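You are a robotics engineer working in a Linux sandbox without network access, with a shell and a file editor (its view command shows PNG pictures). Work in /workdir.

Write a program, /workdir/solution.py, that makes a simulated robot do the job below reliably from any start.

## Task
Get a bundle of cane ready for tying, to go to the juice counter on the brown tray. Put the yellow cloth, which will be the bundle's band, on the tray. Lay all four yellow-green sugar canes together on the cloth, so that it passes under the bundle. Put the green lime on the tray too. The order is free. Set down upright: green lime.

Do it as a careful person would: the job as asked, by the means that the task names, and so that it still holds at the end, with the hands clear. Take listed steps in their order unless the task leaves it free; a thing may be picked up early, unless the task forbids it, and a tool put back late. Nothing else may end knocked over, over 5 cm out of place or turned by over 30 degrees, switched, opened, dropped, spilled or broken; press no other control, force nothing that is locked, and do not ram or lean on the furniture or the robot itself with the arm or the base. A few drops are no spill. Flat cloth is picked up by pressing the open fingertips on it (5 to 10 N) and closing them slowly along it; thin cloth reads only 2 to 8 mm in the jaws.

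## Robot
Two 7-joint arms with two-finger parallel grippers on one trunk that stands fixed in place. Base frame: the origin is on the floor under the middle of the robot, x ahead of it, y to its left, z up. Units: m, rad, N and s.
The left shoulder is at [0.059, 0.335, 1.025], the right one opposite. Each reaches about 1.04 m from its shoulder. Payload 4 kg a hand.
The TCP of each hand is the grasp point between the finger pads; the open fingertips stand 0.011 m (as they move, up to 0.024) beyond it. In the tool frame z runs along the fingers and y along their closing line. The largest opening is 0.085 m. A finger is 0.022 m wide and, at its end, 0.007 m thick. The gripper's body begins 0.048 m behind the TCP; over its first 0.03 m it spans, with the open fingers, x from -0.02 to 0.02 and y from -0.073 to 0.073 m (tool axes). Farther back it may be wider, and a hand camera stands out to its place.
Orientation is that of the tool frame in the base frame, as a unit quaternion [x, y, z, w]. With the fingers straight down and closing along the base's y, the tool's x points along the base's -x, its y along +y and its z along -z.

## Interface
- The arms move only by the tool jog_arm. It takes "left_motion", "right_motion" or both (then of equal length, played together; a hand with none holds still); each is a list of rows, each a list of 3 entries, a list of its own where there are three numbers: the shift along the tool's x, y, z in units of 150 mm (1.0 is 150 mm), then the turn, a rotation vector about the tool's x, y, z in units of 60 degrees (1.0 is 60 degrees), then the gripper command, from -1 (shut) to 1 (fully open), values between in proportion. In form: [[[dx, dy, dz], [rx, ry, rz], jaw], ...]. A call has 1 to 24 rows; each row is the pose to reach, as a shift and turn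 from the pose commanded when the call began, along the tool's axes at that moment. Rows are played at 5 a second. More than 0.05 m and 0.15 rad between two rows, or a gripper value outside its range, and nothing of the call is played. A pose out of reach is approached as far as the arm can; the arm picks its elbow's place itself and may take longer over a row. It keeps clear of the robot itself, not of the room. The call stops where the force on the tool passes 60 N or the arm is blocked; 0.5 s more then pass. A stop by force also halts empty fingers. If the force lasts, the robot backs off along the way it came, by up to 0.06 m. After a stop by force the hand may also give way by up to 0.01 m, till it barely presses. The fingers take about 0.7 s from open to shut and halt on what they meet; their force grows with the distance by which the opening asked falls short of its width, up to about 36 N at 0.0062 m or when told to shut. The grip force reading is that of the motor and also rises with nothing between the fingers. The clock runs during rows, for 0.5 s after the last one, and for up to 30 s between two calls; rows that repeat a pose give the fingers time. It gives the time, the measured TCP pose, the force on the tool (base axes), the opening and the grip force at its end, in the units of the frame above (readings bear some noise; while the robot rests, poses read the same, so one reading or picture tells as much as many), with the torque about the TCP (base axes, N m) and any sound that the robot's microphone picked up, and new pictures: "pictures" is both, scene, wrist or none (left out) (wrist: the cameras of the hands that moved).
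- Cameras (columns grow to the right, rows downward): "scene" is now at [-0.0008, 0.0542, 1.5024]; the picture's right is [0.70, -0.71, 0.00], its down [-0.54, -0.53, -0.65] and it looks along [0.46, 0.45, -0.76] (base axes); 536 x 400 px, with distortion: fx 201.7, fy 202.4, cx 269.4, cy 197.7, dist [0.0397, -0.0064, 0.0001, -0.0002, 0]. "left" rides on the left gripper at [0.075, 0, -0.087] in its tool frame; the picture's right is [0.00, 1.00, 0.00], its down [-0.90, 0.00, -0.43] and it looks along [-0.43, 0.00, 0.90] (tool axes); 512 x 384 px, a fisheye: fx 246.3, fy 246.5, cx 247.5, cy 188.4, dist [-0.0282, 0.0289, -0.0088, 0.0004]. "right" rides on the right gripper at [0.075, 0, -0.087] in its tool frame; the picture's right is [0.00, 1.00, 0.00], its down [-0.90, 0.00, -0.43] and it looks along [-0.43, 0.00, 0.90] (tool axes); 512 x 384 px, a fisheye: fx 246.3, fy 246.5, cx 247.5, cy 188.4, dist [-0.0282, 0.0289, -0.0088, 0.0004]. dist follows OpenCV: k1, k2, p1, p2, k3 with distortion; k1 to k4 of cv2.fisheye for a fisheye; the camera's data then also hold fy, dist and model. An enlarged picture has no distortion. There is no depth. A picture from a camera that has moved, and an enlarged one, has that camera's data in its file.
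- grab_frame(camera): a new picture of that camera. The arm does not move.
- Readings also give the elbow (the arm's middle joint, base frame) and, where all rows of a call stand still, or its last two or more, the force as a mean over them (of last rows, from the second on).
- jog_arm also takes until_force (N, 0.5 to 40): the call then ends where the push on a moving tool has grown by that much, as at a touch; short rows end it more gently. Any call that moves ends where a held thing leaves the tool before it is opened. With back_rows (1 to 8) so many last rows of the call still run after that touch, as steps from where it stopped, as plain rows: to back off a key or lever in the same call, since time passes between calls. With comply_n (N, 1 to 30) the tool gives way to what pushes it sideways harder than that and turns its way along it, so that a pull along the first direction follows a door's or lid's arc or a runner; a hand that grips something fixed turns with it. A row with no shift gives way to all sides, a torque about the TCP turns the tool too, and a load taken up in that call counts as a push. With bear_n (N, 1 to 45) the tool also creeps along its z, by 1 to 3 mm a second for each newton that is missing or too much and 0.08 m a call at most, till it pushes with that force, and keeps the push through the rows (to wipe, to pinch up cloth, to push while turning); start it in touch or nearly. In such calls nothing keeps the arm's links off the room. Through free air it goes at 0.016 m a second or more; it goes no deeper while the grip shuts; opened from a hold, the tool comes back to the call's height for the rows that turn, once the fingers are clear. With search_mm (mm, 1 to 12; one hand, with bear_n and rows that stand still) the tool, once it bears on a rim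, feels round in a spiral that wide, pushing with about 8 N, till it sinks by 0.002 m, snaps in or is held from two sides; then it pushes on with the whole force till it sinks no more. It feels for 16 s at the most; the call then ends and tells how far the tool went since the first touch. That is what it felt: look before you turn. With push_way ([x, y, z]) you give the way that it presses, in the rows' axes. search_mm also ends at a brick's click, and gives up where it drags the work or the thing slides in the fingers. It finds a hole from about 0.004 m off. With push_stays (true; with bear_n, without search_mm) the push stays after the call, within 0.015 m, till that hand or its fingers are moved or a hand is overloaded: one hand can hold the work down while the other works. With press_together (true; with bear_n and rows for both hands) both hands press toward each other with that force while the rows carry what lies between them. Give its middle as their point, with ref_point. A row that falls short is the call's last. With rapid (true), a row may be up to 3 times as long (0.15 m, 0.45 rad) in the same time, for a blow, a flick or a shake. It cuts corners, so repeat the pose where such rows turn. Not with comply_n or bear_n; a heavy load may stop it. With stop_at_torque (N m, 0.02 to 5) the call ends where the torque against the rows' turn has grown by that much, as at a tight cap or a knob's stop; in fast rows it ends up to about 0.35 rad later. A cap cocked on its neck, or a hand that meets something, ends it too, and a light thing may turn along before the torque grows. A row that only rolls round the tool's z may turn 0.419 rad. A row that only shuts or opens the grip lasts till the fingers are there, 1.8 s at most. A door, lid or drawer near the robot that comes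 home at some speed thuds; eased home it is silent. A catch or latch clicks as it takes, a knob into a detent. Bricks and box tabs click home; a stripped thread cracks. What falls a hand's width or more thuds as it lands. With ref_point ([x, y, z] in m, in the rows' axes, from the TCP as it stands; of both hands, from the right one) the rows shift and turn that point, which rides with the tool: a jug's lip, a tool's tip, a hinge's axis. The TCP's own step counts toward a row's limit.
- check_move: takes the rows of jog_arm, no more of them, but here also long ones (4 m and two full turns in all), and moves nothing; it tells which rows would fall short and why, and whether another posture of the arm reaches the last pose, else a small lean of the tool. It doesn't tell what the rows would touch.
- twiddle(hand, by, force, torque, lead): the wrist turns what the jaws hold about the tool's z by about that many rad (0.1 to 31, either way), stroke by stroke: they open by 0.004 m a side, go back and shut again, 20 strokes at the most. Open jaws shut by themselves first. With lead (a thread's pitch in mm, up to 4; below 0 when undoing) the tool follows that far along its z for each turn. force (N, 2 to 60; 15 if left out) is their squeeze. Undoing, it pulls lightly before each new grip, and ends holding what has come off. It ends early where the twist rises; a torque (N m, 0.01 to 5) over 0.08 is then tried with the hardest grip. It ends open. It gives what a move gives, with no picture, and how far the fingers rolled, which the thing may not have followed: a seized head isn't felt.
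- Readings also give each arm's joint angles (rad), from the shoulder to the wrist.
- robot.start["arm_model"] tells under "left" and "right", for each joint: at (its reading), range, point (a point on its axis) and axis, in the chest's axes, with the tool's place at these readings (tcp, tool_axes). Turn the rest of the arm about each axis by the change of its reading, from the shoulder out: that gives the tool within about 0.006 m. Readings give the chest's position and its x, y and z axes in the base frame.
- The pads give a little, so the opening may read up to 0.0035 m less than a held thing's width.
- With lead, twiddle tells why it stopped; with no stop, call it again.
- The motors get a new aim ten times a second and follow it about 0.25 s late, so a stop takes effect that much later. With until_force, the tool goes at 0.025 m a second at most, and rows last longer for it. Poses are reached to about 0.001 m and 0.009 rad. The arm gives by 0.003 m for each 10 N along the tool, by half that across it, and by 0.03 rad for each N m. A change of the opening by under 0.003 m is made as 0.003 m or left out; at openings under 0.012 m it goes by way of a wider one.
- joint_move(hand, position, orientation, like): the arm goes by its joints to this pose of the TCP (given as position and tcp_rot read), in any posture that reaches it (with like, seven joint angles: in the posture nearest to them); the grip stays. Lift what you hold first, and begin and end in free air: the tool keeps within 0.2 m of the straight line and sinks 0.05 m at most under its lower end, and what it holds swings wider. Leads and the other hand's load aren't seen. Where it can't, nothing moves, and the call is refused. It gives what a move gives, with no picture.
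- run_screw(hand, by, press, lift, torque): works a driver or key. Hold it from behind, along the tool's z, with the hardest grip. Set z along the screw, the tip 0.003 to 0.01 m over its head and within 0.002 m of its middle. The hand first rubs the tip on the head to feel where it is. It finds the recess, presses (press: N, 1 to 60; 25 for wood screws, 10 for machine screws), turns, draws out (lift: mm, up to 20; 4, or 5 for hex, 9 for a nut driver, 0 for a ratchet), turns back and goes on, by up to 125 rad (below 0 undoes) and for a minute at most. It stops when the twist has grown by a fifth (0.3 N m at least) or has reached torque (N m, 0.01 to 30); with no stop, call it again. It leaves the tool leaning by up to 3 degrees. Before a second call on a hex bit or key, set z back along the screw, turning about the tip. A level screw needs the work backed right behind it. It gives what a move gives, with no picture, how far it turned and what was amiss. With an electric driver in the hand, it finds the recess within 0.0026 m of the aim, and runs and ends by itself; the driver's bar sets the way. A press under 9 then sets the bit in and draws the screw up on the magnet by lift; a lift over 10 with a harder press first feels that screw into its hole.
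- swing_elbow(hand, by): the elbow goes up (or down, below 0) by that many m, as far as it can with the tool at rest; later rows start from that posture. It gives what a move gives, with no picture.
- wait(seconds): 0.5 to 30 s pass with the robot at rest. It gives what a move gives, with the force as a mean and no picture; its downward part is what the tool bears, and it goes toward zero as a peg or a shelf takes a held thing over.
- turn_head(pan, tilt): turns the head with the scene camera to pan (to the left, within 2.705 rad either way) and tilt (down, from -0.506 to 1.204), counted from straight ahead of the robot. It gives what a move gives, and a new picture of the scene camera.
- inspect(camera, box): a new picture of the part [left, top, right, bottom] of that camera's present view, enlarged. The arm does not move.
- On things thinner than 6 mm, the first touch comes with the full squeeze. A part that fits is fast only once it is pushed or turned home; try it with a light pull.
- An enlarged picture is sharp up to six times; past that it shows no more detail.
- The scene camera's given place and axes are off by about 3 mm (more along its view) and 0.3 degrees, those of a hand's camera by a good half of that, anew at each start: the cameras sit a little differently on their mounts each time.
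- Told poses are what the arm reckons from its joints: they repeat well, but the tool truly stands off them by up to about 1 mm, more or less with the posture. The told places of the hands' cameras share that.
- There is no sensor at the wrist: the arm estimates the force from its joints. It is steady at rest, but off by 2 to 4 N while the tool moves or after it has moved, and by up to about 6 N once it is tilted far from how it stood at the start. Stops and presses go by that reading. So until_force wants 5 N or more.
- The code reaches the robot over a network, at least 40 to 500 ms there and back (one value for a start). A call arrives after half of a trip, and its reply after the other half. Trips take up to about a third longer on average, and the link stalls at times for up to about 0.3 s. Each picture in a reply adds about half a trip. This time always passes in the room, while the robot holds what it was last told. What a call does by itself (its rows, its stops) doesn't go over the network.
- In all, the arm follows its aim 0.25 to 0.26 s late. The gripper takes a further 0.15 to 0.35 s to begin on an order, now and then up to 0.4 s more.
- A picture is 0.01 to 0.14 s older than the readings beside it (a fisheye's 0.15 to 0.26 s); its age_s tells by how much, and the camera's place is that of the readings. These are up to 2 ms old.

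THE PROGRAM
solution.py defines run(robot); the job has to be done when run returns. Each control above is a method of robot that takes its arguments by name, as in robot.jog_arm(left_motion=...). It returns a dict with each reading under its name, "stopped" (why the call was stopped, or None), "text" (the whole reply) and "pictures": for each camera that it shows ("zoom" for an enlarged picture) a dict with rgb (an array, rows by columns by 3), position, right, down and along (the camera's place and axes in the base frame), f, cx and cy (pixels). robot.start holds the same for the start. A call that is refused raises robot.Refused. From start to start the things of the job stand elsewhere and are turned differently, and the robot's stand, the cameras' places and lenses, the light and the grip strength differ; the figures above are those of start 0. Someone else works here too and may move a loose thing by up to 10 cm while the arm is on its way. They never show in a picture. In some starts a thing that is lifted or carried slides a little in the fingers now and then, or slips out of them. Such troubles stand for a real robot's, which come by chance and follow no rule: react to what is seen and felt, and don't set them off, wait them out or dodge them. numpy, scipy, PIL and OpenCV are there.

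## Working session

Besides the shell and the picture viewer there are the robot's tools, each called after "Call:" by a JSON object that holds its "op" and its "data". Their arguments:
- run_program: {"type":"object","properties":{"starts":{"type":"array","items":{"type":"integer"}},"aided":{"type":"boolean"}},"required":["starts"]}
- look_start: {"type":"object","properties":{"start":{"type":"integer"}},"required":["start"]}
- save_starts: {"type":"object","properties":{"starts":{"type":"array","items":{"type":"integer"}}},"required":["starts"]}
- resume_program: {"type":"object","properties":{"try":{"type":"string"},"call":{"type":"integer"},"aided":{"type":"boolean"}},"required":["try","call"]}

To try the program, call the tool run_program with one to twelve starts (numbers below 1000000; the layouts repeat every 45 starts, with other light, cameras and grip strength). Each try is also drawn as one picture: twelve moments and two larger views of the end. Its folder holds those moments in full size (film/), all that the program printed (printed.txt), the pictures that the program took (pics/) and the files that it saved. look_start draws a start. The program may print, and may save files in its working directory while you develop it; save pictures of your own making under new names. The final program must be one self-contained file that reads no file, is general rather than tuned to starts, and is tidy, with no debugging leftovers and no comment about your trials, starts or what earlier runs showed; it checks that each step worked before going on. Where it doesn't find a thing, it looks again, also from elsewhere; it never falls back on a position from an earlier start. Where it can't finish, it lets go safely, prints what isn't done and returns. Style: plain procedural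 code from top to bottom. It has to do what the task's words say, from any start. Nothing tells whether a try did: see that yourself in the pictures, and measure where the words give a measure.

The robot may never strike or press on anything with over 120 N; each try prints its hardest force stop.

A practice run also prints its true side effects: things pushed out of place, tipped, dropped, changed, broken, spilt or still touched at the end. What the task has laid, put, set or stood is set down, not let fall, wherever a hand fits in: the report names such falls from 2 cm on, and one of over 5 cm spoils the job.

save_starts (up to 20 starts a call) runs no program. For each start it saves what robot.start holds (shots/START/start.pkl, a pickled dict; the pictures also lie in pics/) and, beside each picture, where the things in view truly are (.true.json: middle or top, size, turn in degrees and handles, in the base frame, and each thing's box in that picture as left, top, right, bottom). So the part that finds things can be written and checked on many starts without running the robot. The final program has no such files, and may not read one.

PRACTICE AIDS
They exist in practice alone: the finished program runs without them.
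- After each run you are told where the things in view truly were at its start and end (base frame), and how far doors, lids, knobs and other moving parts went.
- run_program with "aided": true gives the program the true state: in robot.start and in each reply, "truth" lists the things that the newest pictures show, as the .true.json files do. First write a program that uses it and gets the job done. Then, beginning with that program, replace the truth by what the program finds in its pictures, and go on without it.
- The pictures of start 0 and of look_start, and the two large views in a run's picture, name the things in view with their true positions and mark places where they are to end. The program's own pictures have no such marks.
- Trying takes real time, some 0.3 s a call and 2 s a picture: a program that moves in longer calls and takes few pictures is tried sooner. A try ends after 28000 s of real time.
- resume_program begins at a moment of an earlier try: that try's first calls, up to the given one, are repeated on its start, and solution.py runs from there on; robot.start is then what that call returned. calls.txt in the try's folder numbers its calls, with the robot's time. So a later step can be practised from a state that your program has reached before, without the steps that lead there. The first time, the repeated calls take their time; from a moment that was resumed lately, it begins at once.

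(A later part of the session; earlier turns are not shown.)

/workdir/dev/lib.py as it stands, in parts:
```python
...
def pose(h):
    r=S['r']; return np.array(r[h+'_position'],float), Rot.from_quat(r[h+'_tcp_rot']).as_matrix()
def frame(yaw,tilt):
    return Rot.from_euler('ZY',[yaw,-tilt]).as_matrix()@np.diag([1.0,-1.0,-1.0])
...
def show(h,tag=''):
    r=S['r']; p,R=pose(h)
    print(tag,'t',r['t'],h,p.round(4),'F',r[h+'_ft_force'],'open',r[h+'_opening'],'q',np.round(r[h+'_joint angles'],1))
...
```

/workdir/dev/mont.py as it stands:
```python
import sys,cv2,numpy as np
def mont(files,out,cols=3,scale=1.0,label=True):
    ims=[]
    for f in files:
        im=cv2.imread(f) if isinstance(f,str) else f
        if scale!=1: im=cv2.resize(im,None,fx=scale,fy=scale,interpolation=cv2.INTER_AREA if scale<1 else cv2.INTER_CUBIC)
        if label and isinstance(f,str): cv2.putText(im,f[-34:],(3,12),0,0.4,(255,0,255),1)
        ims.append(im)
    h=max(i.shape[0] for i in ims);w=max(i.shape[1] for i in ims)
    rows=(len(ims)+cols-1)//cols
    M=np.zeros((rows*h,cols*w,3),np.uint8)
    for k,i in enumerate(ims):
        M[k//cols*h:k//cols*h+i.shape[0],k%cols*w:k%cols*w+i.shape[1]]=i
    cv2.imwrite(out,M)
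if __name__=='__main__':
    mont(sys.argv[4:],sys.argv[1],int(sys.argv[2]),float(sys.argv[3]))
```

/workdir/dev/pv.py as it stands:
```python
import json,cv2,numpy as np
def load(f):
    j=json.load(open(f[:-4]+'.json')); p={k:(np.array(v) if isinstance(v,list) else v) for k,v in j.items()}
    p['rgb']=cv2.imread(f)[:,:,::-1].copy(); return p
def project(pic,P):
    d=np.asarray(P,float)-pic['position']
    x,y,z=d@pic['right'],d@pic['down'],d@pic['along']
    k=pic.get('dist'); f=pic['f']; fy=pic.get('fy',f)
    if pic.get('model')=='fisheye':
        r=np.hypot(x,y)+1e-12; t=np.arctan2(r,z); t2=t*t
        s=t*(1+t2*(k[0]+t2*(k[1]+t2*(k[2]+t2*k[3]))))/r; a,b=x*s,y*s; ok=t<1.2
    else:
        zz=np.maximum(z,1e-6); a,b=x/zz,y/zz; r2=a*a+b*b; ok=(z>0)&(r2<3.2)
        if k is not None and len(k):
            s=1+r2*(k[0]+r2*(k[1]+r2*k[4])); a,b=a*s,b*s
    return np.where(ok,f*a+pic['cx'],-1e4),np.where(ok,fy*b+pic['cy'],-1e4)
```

View /tmp/a.png

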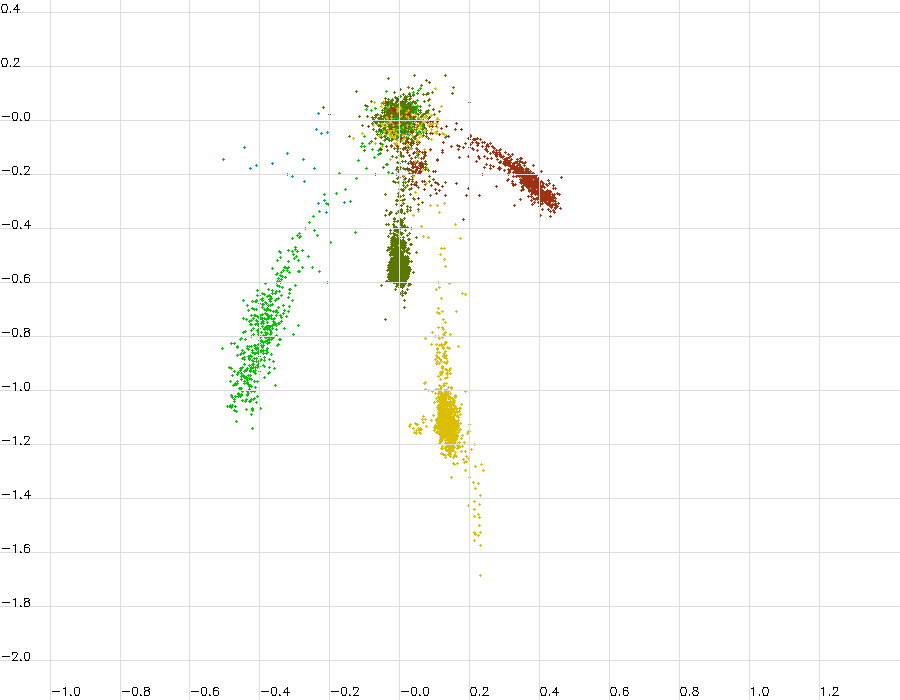

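View /workdir/runs/008_start0/film.png

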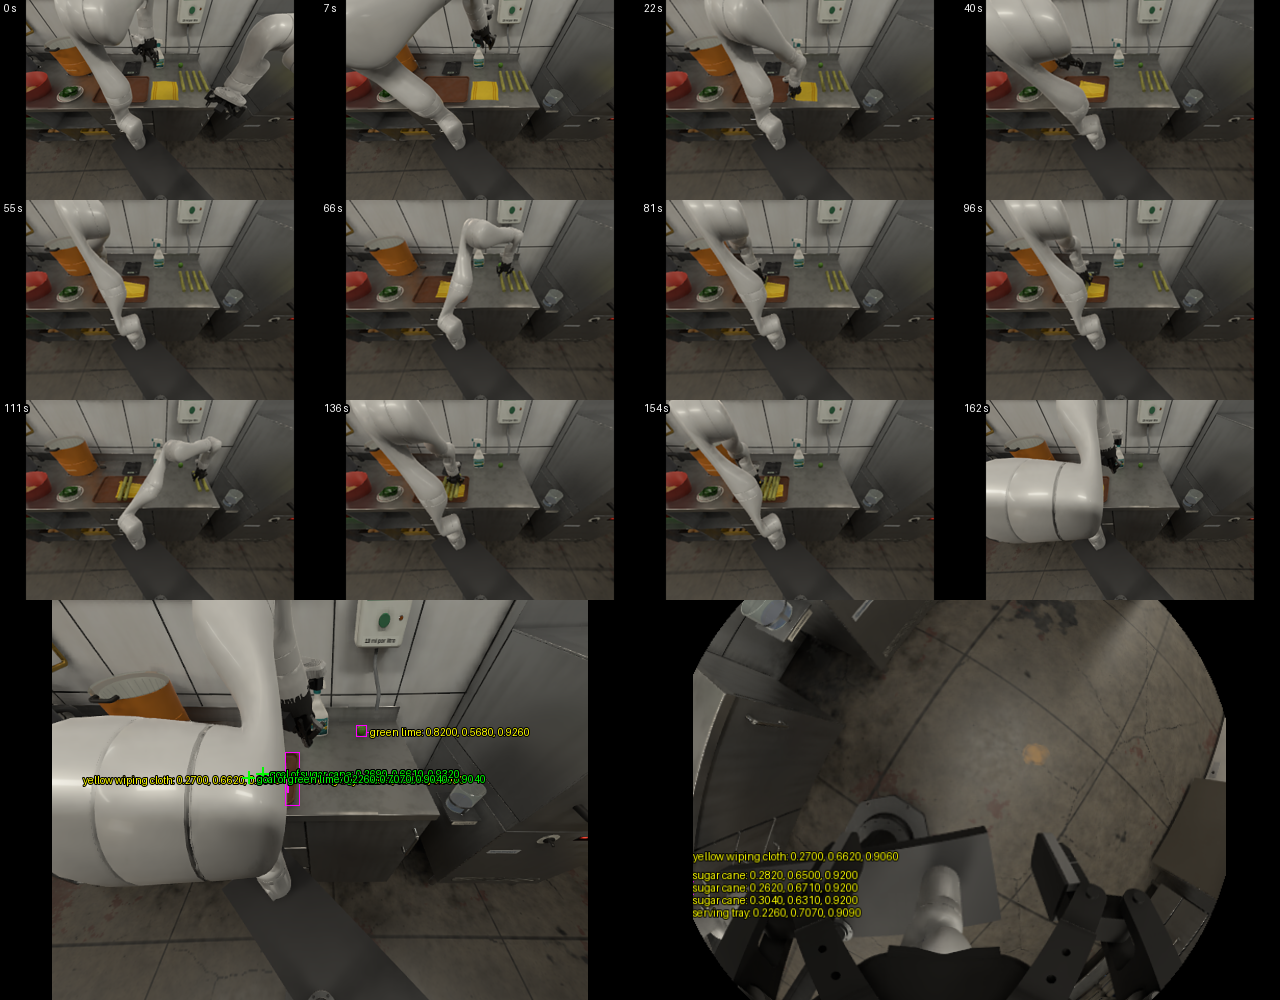

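```bash
cd /workdir; mkdir -p src; cat > src/1_head.py <<'E'
"""Get a bundle of cane ready for tying.

The cloth is drawn onto the tray by one corner and squared up, the lime is set down beside it, and
the four canes are laid across the cloth and pushed together. What the hand at the tray cannot reach
is first brought to the middle of the counter by the other hand. The tray is looked at after every
step, and what is seen there decides the next one.

Lengths are in m and angles in rad, in the base frame. A thing is a dict with its "kind", its middle
"at" and its "yaw", the direction of its first size.
"""
import cv2
import numpy as np
from scipy.optimize import least_squares
from scipy.spatial.transform import Rotation

UP = np.array([0.0, 0.0, 1.0])

# The things
COUNTER = 0.90
TRAY_FLOOR = COUNTER + 0.004
TRAY_RIM = COUNTER + 0.018
CLOTH_THICKNESS = 0.0015
CANE_RADIUS = 0.0145
LIME_RADIUS = 0.026
HALF_SIZE = {"tray": (0.20, 0.15), "cloth": (0.11, 0.11), "cane": (0.13, CANE_RADIUS),
             "lime": (LIME_RADIUS, LIME_RADIUS)}
RIM_WIDTH = 0.014
CANES = 4
SLOT_PITCH = 0.042  # a cane and room for a finger

# The robot
SIDE = {"left": 1, "right": -1}
OTHER = {"left": "right", "right": "left"}
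WRIST_TO_TCP = 0.309
WRIST_REACH = 0.71
MOST_TILT = 1.15
FULL_OPENING = 0.085
HALF_FINGER = 0.011
FINGER_THICKNESS = 0.007
CAMERA_AT = np.array([0.075, 0.0, -0.087])
CAMERA_ALONG = np.array([-0.43, 0.0, 0.90])

state = {}


# ---------------------------------------------------------------- geometry

def unit(heading):
    return np.array([np.cos(heading), np.sin(heading), 0.0])


def heading_of(vector):
    return float(np.arctan2(vector[1], vector[0]))


def wrap(angle, period=2 * np.pi):
    return (angle + period / 2) % period - period / 2


def at_height(point, z):
    return np.array([point[0], point[1], z])


def apart(a, b):
    return float(np.hypot(a[0] - b[0], a[1] - b[1]))


def local(point, origin, heading):
    """Offsets of points from the origin: along the heading, and to its left."""
    offset = np.asarray(point)[..., :2] - origin[:2]
    return offset @ unit(heading)[:2], offset @ unit(heading + np.pi / 2)[:2]


def box_distance(point, thing):
    """Distance of points from a thing's outline seen from above; below 0 inside."""
    along, across = local(point, thing["at"], thing["yaw"])
    half = HALF_SIZE[thing["kind"]]
    dx, dy = np.abs(along) - half[0], np.abs(across) - half[1]
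    return np.hypot(np.maximum(dx, 0), np.maximum(dy, 0)) + np.minimum(np.maximum(dx, dy), 0)


def axis_points(cane):
    return cane["at"] + np.linspace(-1, 1, 27)[:, None] * HALF_SIZE["cane"][0] * unit(cane["yaw"])


E
cat > src/2_see.py <<'E'
# ---------------------------------------------------------------- seeing

def project(picture, points):
    """Columns and rows at which points appear; far outside the picture for those it cannot show."""
    offset = np.asarray(points, float) - picture["position"]
    x, y, z = offset @ picture["right"], offset @ picture["down"], offset @ picture["along"]
    k = picture["dist"]
    sideways = np.hypot(x, y) + 1e-12
    angle = np.arctan2(sideways, z)
    if picture["model"] == "fisheye":
        a2 = angle ** 2
        scale = angle * (1 + a2 * (k[0] + a2 * (k[1] + a2 * (k[2] + a2 * k[3])))) / sideways
    else:
        r2 = np.tan(np.minimum(angle, 1.1)) ** 2
        scale = (1 + r2 * (k[0] + r2 * (k[1] + r2 * k[4]))) / np.maximum(z, 1e-6)
    shown = angle < 1.05
    return (np.where(shown, picture["f"] * x * scale + picture["cx"], -1e4),
            np.where(shown, picture["fy"] * y * scale + picture["cy"], -1e4))


def chroma(rgb):
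    """Log ratios of red and of blue to green, which hardly change with the brightness."""
    logs = np.log(rgb + 6)
    return logs[..., 0] - logs[..., 1], logs[..., 2] - logs[..., 1]


def colour_cast(picture):
    """Chroma of the picture's greys."""
    rgb = cv2.GaussianBlur(picture["rgb"].astype(np.float32), (0, 0), 0.7)
    red, blue = chroma(rgb)
    usable = (rgb[..., 1] > 40) & (rgb.max(axis=2) < 240)
    cast = np.zeros(2)
    for radius in (0.3, 0.15, 0.08):
        grey = usable & (np.hypot(red - cast[0], blue - cast[1]) < radius)
        if grey.any():
            cast = np.array([np.median(red[grey]), np.median(blue[grey])])
    return cast


def fingertip_reach(opening):
    """How far the fingertips stand beyond the TCP."""
    return float(np.interp(opening, [0, 0.03, 0.05, 0.07, 0.085], [0.0237, 0.023, 0.0205, 0.016, 0.011]))


def gripper_mask(picture, position, rotation, opening):
    """The pixels of a hand's picture that its own gripper covers."""
    inner, tip = opening / 2 - 0.002, fingertip_reach(opening) + 0.002
    parts = [[(0.022, -0.04, 0.04, -0.046), (0.038, -0.04, 0.04, -0.075)]]
    for side in (-1, 1):
        pad = (0.013, side * inner, side * (inner + 0.013))
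        knuckle = (0.022, side * (inner - 0.002), side * (inner + 0.036), tip - 0.041)
        parts.append([pad + (tip,), pad + (tip - 0.045,)])
        parts.append([pad + (tip - 0.022,), (0.015,) + knuckle[1:]])
        parts.append([knuckle, (0.022, 0.0, side * 0.078, -0.06), (0.022, 0.0, side * 0.06, -0.085)])
    mask = np.zeros(picture["rgb"].shape[:2], np.uint8)
    for part in parts:
        corners = np.array([(sign * x, y, z) for x, y0, y1, z in part for sign in (-1, 1) for y in (y0, y1)])
        shares = np.linspace(0, 1, 7)[:, None, None, None]
        points = (corners[:, None] * shares + corners[None] * (1 - shares)).reshape(-1, 3)
        pixels = np.column_stack(project(picture, position + points @ rotation.T))
        pixels = pixels[pixels[:, 0] > -1e3]
        if len(pixels) > 2:
            cv2.fillConvexPoly(mask, cv2.convexHull(pixels.astype(np.int32)), 1)
    return mask


def top_view(picture, centre, reach, cell):
    """The level plane through centre as the picture shows it, sorted by colour."""
    steps = np.arange(-reach, reach, cell)
    x, y = np.meshgrid(centre[0] + steps, centre[1] + steps)
    points = np.dstack([x, y, np.full_like(x, centre[2])])
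    columns, rows = (pixels.astype(np.float32) for pixels in project(picture, points))
    rgb = cv2.remap(picture["smooth"], columns, rows, cv2.INTER_LINEAR)
    known = cv2.remap(1 - picture["hidden"], columns, rows, cv2.INTER_NEAREST) > 0
    red, blue = chroma(rgb)
    red, yellow = red - picture["cast"][0], picture["cast"][1] - blue
    cloth = (yellow > 0.45) & (red > 0.09 - 0.3 * (yellow - 0.55)) & (red > -0.08) & (red < 0.3 * yellow)
    colours = {
        "cloth": cloth,
        "cane": (yellow > 0.27) & (yellow < 1.0) & (np.abs(red) < 0.1) & (red < 0.17 * yellow) & ~cloth,
        "lime": (yellow > 0.3) & (red < -0.22 * yellow) & (red > -0.9 * yellow),
        "tray": (red > 0.17) & (yellow > 0.15 * red) & (yellow < 1.15 * red),
        "label": (red < -0.3) & (yellow < -0.5 * red),
    }
    view = {kind: mask & known & (rgb.max(axis=2) > 14) for kind, mask in colours.items()}
    view.update(points=points, known=known, cell=cell, eye=picture["position"])
    return view


def disc(diameter, cell):
    size = max(3, int(round(diameter / cell)) | 1)
    return cv2.getStructuringElement(cv2.MORPH_ELLIPSE, (size, size))


def cleaned(view, kind):
    """A colour's mask without specks, thin fringes and pinholes."""
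    mask = cv2.morphologyEx(view[kind].astype(np.uint8), cv2.MORPH_CLOSE, disc(0.004, view["cell"]))
    width = 0.005 if kind in ("tray", "label") else 0.011
    return cv2.morphologyEx(mask, cv2.MORPH_OPEN, disc(width, view["cell"])) > 0


def shape_points(kind):
    """Points, about a thing's middle, whose hull is its shape."""
    length, width = HALF_SIZE[kind]
    turn = np.linspace(0, 2 * np.pi, 24, endpoint=False) + 0.01
    cos, sin = np.cos(turn), np.sin(turn)
    if kind == "lime":
        return length * np.array([(c * np.cos(up), s * np.cos(up), np.sin(up))
                                  for up in np.linspace(-1.4, 1.4, 13) for c, s in zip(cos, sin)])
    if kind == "cane":
        return np.array([(end, width * c, width * s) for end in (-length, length) for c, s in zip(cos, sin)])
    corner = 0.03 if kind == "tray" else 0.0
    return np.column_stack([np.sign(cos) * (length - corner) + corner * cos,
                            np.sign(sin) * (width - corner) + corner * sin, 0 * turn])


def outside_silhouette(points, shape, place, z, eye):
    """Distance of points on the plane z from the silhouette that a shape at (x, y, yaw) casts on it."""
    cos, sin = np.cos(place[2]), np.sin(place[2])
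    body = shape @ np.array([[cos, sin, 0], [-sin, cos, 0], [0, 0, 1]]) + [place[0], place[1], z]
    flat = eye[:2] + (body[:, :2] - eye[:2]) * ((z - eye[2]) / (body[:, 2:] - eye[2]))
    hull = flat[cv2.convexHull((flat - place[:2]).astype(np.float32), returnPoints=False)[:, 0]]
    sides = np.roll(hull, -1, axis=0) - hull
    normals = sides[:, ::-1] * [1, -1] / (np.linalg.norm(sides, axis=1, keepdims=True) + 1e-12)
    return (points[..., :2] @ normals.T - np.sum(normals * hull, axis=1)).max(axis=-1)


def best_match(view, kind, mask, cover):
    """Rough (x, y, yaw) at which the thing's box best fills the mask, and the share that it fills."""
    length, width = HALF_SIZE[kind]
    stride = max(1, int(round((0.004 if kind == "cane" else 0.009) / view["cell"])))
    cell = stride * view["cell"]
    rows, columns = np.nonzero(mask)
    margin = int(0.08 / view["cell"])
    crop = (slice(max(0, rows.min() - margin), rows.max() + margin, stride),
            slice(max(0, columns.min() - margin), columns.max() + margin, stride))
    hit = mask[crop].astype(np.float32)
    gain = hit - (view["known"] & ~mask & ~cover)[crop]
    steps = np.arange(-int(np.hypot(length, width) / cell) - 3, int(np.hypot(length, width) / cell) + 4) * cell
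    grid = np.dstack(np.meshgrid(steps, steps))
    best = (-np.inf, None)
    for yaw in np.arange(0, np.pi / 2 if length == width else np.pi, 0.06):
        distance = box_distance(grid, {"kind": kind, "at": np.zeros(3), "yaw": yaw})
        inside = np.clip(0.5 - distance / cell, 0, 1).astype(np.float32)
        fringe = ((distance > cell) & (distance < 3 * cell)).astype(np.float32)
        score = (cv2.filter2D(gain, -1, inside, borderType=cv2.BORDER_CONSTANT)
                 - 0.4 * cv2.filter2D(hit, -1, fringe, borderType=cv2.BORDER_CONSTANT)) / inside.sum()
        peak = np.unravel_index(score.argmax(), score.shape)
        if score[peak] > best[0]:
            best = (score[peak], np.array([*view["points"][crop][peak][:2], yaw]))
    return best[1], best[0]


def fit_outline(view, kind, mask, cover, place):
    """The thing whose silhouette follows the mask's free edges, starting from a rough (x, y, yaw)."""
    z, shape, square = view["points"][0, 0, 2], shape_points(kind), np.ones((3, 3), np.uint8)
    free = view["known"] & ~mask & ~cover
    edge = ((mask & (cv2.dilate(free.astype(np.uint8), square) > 0))
            | (free & (cv2.dilate(mask.astype(np.uint8), square) > 0)))
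    points = view["points"][edge]
    for band in (0.02, 0.008):
        near = points[np.abs(outside_silhouette(points, shape, place, z, view["eye"])) < band]
        if len(near) < 12:
            return None
        near, start = near[::len(near) // 700 + 1], place
        place = start + least_squares(
            lambda step: np.r_[outside_silhouette(near, shape, start + step, z, view["eye"]), 0.05 * step],
            np.zeros(3), loss="soft_l1", f_scale=band / 5, x_scale=[1, 1, 8], max_nfev=20).x
    thing = {"kind": kind, "at": at_height(place, z), "yaw": place[2]}
    around = box_distance(view["points"], thing) < 0.05
    distance = np.full(mask.shape, 1.0)
    distance[around] = outside_silhouette(view["points"][around], shape, place, z, view["eye"])
    inside, fringe = distance < 0, (distance > 0.005) & (distance < 0.013)
    thing["shown"] = (inside & mask).sum() / max(1, inside.sum())
    thing["missing"] = (inside & free).sum() / max(1, inside.sum())
    thing["spill"] = (fringe & mask).sum() / max(1, fringe.sum())
    thing["cells"] = distance < 0.001
    return thing


def find_tray(picture, near, reach):
    view = top_view(picture, at_height(near, TRAY_RIM - 0.002), reach + 0.27, 0.002 + reach / 250)
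    mask = cleaned(view, "tray")
    if mask.sum() * view["cell"] ** 2 < 0.015:
        return None
    load = cleaned(view, "cloth") | cleaned(view, "cane") | cleaned(view, "lime")
    cover = cv2.dilate(load.astype(np.uint8), disc(0.015, view["cell"])) > 0
    tray = fit_outline(view, "tray", mask, cover, best_match(view, "tray", mask, cover)[0])
    return tray if tray and tray["shown"] > 0.15 and tray["missing"] < 0.3 and tray["spill"] < 0.3 else None


def find_cloth(picture, near, reach):
    """The cloth, with the "outline", "middle" and "area" (1 when open) of what shows of it."""
    view = top_view(picture, at_height(near, support_height(near) + CLOTH_THICKNESS), reach + 0.18,
                    0.002 + reach / 250)
    mask = cleaned(view, "cloth")
    if mask.sum() * view["cell"] ** 2 < 0.004:
        return None
    cover = cv2.dilate(cleaned(view, "cane").astype(np.uint8), disc(0.012, view["cell"])) > 0
    cloth = fit_outline(view, "cloth", mask, cover, best_match(view, "cloth", mask, cover)[0])
    if cloth is None or cloth["shown"] < 0.08:
        return None
    labels = cv2.connectedComponents(mask.astype(np.uint8))[1]
    points = view["points"][np.isin(labels, np.unique(labels[mask & cloth["cells"]]))]
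    cloth["outline"] = cv2.convexHull(points[:, :2].astype(np.float32))[:, 0].astype(float)
    cloth["middle"] = points.mean(axis=0)
    cloth["area"] = len(points) * view["cell"] ** 2 / (2 * HALF_SIZE["cloth"][0]) ** 2
    return cloth


def find_canes(picture, near, reach, z=None):
    """All canes about near; they rest on the counter or the tray unless their height z is given."""
    level = support_height(near) + CANE_RADIUS if z is None else z
    view = top_view(picture, at_height(near, level), reach + 0.16, 0.0015 + reach / 300)
    mask, cover = cleaned(view, "cane"), np.zeros_like(view["known"])
    canes = []
    for _ in range(CANES + 2):
        if mask.sum() * view["cell"] ** 2 < 0.002:
            break
        place, share = best_match(view, "cane", mask, cover)
        cane = fit_outline(view, "cane", mask, cover, place) if share > 0.2 else None
        if cane is None:
            break
        mask = cv2.morphologyEx((mask & ~cane["cells"]).astype(np.uint8), cv2.MORPH_OPEN,
                                disc(0.011, view["cell"])) > 0
        if cane["shown"] > 0.35 and cane["missing"] < 0.3:
            canes.append(cane if z is not None else settled(cane, view["eye"], CANE_RADIUS))
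    return canes


def find_lime(picture, near, reach, z=None):
    level = support_height(near) + LIME_RADIUS if z is None else z
    view = top_view(picture, at_height(near, level), reach + 0.06, 0.001 + reach / 300)
    count, labels, stats, _ = cv2.connectedComponentsWithStats(cleaned(view, "lime").astype(np.uint8))
    limes = []
    for label in range(1, count):
        if not 0.0007 < stats[label, cv2.CC_STAT_AREA] * view["cell"] ** 2 < 0.007:
            continue
        blob = np.zeros(labels.shape, np.uint8)
        cv2.fillConvexPoly(blob, cv2.convexHull(cv2.findNonZero((labels == label).astype(np.uint8))), 1)
        place = np.array([*view["points"][blob > 0].mean(axis=0)[:2], 0.0])
        lime = fit_outline(view, "lime", blob > 0, np.zeros_like(view["known"]), place)
        if lime and lime["shown"] > 0.4 and lime["missing"] < 0.3 and lime["spill"] < 0.1:
            limes.append(lime)
    if not limes:
        return None
    lime = min(limes, key=lambda found: found["missing"] + found["spill"])
    return lime if z is not None else settled(lime, view["eye"], LIME_RADIUS)


def find_bottle(picture, near, reach):
    """Foot of the spray bottle, from the lower edge of its teal label."""
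    view = top_view(picture, at_height(near, COUNTER + 0.012), reach, 0.003)
    points = view["points"][cleaned(view, "label")]
    if len(points) < 150:
        return None
    distance = np.linalg.norm(points - view["eye"], axis=1)
    front = points[distance < np.percentile(distance, 1) + 0.025].mean(axis=0)
    return at_height(front + 0.018 * unit(heading_of(front - view["eye"])), COUNTER)


def on_tray(point):
    return state.get("tray") is not None and box_distance(point, state["tray"]) < 0


def support_height(point):
    return TRAY_FLOOR if on_tray(point) else COUNTER


def settled(thing, eye, radius):
    """The thing, moved along the line of sight until it rests on what is under it."""
    z = support_height(thing["at"]) + radius
    return dict(thing, at=eye + (thing["at"] - eye) * (z - eye[2]) / (thing["at"][2] - eye[2]))


def prepared(reply, camera):
    """A reply's picture, made ready for top_view."""
    picture = dict(reply["pictures"][camera])
    picture["smooth"] = cv2.GaussianBlur(picture["rgb"].astype(np.float32), (0, 0), 0.6)
    picture["cast"] = state["cast"][camera]
    if camera == "scene":
        picture["hidden"] = np.zeros(picture["rgb"].shape[:2], np.uint8)
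    else:
        picture["hidden"] = gripper_mask(picture, *pose(camera), opening_of(camera))
    return picture


E
cat > dev/tp.py <<'E'
import sys,glob,time,json; sys.path.insert(0,'dev')
import pv, numpy as np, cv2
from mont import mont
exec(open('src/1_head.py').read()+open('src/2_see.py').read())
def prep(f,w,cast=None):
    p=pv.load(f); p['smooth']=cv2.GaussianBlur(p['rgb'].astype(np.float32),(0,0),0.6); p['cast']=colour_cast(p) if cast is None else cast
    if p['model']=='fisheye':
        y=p['right']; z=0.9*p['along']-0.43*p['down']; z/=np.linalg.norm(z); x=np.cross(y,z); R=np.c_[x,y,z]
        p['hidden']=gripper_mask(p,p['position']-R@CAMERA_AT,R,w)
    else: p['hidden']=np.zeros(p['rgb'].shape[:2],np.uint8)
    return p
def paint(p):
    q=dict(p); H,W=p['rgb'].shape[:2]; rgb=p['smooth']
    red,blue=chroma(rgb); red,yellow=red-p['cast'][0],p['cast'][1]-blue
    src=open('src/2_see.py').read(); a=src.index('    cloth = (yellow'); b=src.index('    view = {kind')
    env={'red':red,'yellow':yellow,'np':np}; import textwrap; exec(textwrap.dedent(src[a:b]),env)
    im=(p['rgb'][:,:,::-1]*0.6).astype(np.uint8)
    for k,c in (('tray',(0,0,200)),('cloth',(0,220,255)),('cane',(255,120,0)),('lime',(0,255,0)),('label',(255,0,255))): im[env['colours'][k]]=c
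    cs,_=cv2.findContours(p['hidden'],cv2.RETR_LIST,cv2.CHAIN_APPROX_NONE); cv2.drawContours(im,cs,-1,(255,255,255),1)
    return im
if __name__=='__main__':
    ims=[]
    for s,idx in ((3,((1,0.04),(5,0.085),(7,0.07),(8,0.07),(-1,0))),(28,((11,0.052),(13,0.027),(-1,0))),(15,((3,0.03),(8,0.07),(-6,0.052),(-4,0.035)))):
        l=sorted(glob.glob(f'runs/008_start{s}/pics/*left.png')); c=colour_cast(pv.load(l[1])); print(s,c,colour_cast(pv.load(l[0])),colour_cast(pv.load(l[5])))
        for i,w in idx: ims.append(paint(prep(l[i],w,c)))
    mont(ims,'/tmp/a.png',4,0.75)
E
python3 dev/tp.py
```

```text
3 [ 0.03268766 -0.03261721] [ 0.05812979 -0.06270409] [ 0.03958702 -0.0396719 ]
28 [-0.06875086 -0.00246716] [-0.04874134 -0.02639246] [-0.06252956 -0.00857496]
15 [ 0.08725977 -0.09772491] [ 0.114182   -0.12135363] [ 0.10016823 -0.10885763]
```

View /tmp/a.png

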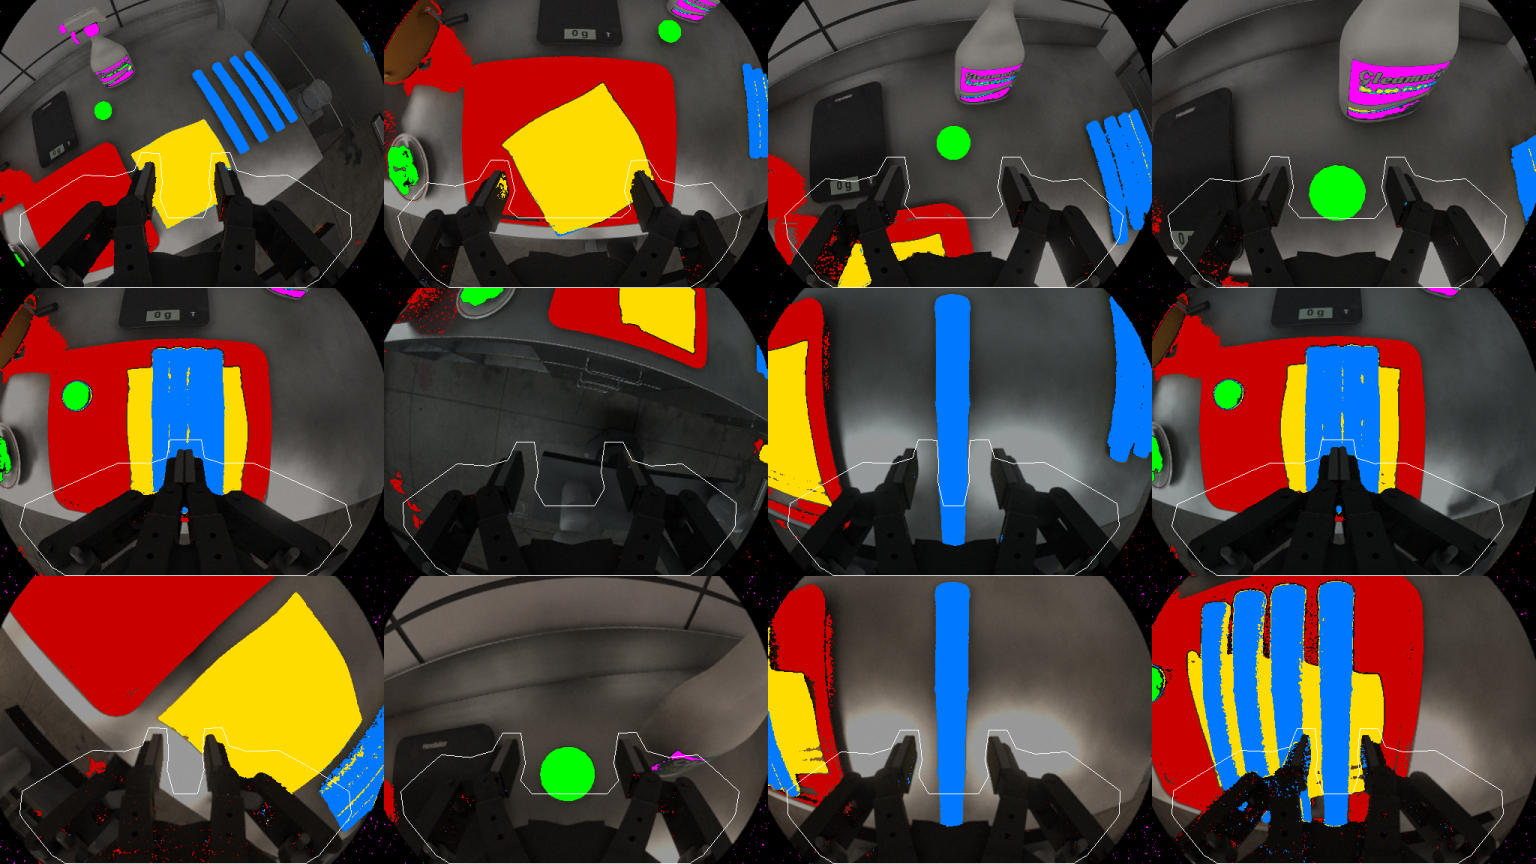

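```bash
cd /workdir; ls; ls dev src runs; cat src/1_head.py
```

```text
dev
pics
runs
shots
solution.py
src
start0
dev:
col.py
e1.py
e2.py
e3.py
e4.py
e5.py
lib.py
mock0.py
mont.py
pv.py
tab.py
tp.py

runs:
002_start1
004_start3
005_start3
006_start3
007_start4
007_start6
007_start9
008_start0
008_start15
008_start28
008_start3
008_start4
008_start8

src:
1_head.py
2_see.py
"""Get a bundle of cane ready for tying.

The cloth is drawn onto the tray by one corner and squared up, the lime is set down beside it, and
the four canes are laid across the cloth and pushed together. What the hand at the tray cannot reach
is first brought to the middle of the counter by the other hand. The tray is looked at after every
step, and what is seen there decides the next one.

Lengths are in m and angles in rad, in the base frame. A thing is a dict with its "kind", its middle
"at" and its "yaw", the direction of its first size.
"""
import cv2
import numpy as np
from scipy.optimize import least_squares
from scipy.spatial.transform import Rotation

UP = np.array([0.0, 0.0, 1.0])

# The things
COUNTER = 0.90
TRAY_FLOOR = COUNTER + 0.004
TRAY_RIM = COUNTER + 0.018
CLOTH_THICKNESS = 0.0015
CANE_RADIUS = 0.0145
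LIME_RADIUS = 0.026
HALF_SIZE = {"tray": (0.20, 0.15), "cloth": (0.11, 0.11), "cane": (0.13, CANE_RADIUS),
             "lime": (LIME_RADIUS, LIME_RADIUS)}
RIM_WIDTH = 0.014
CANES = 4
SLOT_PITCH = 0.042  # a cane and room for a finger

# The robot
SIDE = {"left": 1, "right": -1}
OTHER = {"left": "right", "right": "left"}
WRIST_TO_TCP = 0.309
WRIST_REACH = 0.71
MOST_TILT = 1.15
FULL_OPENING = 0.085
HALF_FINGER = 0.011
FINGER_THICKNESS = 0.007
CAMERA_AT = np.array([0.075, 0.0, -0.087])
CAMERA_ALONG = np.array([-0.43, 0.0, 0.90])

state = {}


# ---------------------------------------------------------------- geometry

def unit(heading):
    return np.array([np.cos(heading), np.sin(heading), 0.0])


def heading_of(vector):
    return float(np.arctan2(vector[1], vector[0]))


def wrap(angle, period=2 * np.pi):
    return (angle + period / 2) % period - period / 2


def at_height(point, z):
    return np.array([point[0], point[1], z])


def apart(a, b):
    return float(np.hypot(a[0] - b[0], a[1] - b[1]))


def local(point, origin, heading):
    """Offsets of points from the origin: along the heading, and to its left."""
    offset = np.asarray(point)[..., :2] - origin[:2]
    return offset @ unit(heading)[:2], offset @ unit(heading + np.pi / 2)[:2]


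def box_distance(point, thing):
    """Distance of points from a thing's outline seen from above; below 0 inside."""
    along, across = local(point, thing["at"], thing["yaw"])
    half = HALF_SIZE[thing["kind"]]
    dx, dy = np.abs(along) - half[0], np.abs(across) - half[1]
    return np.hypot(np.maximum(dx, 0), np.maximum(dy, 0)) + np.minimum(np.maximum(dx, dy), 0)


def axis_points(cane):
    return cane["at"] + np.linspace(-1, 1, 27)[:, None] * HALF_SIZE["cane"][0] * unit(cane["yaw"])
```

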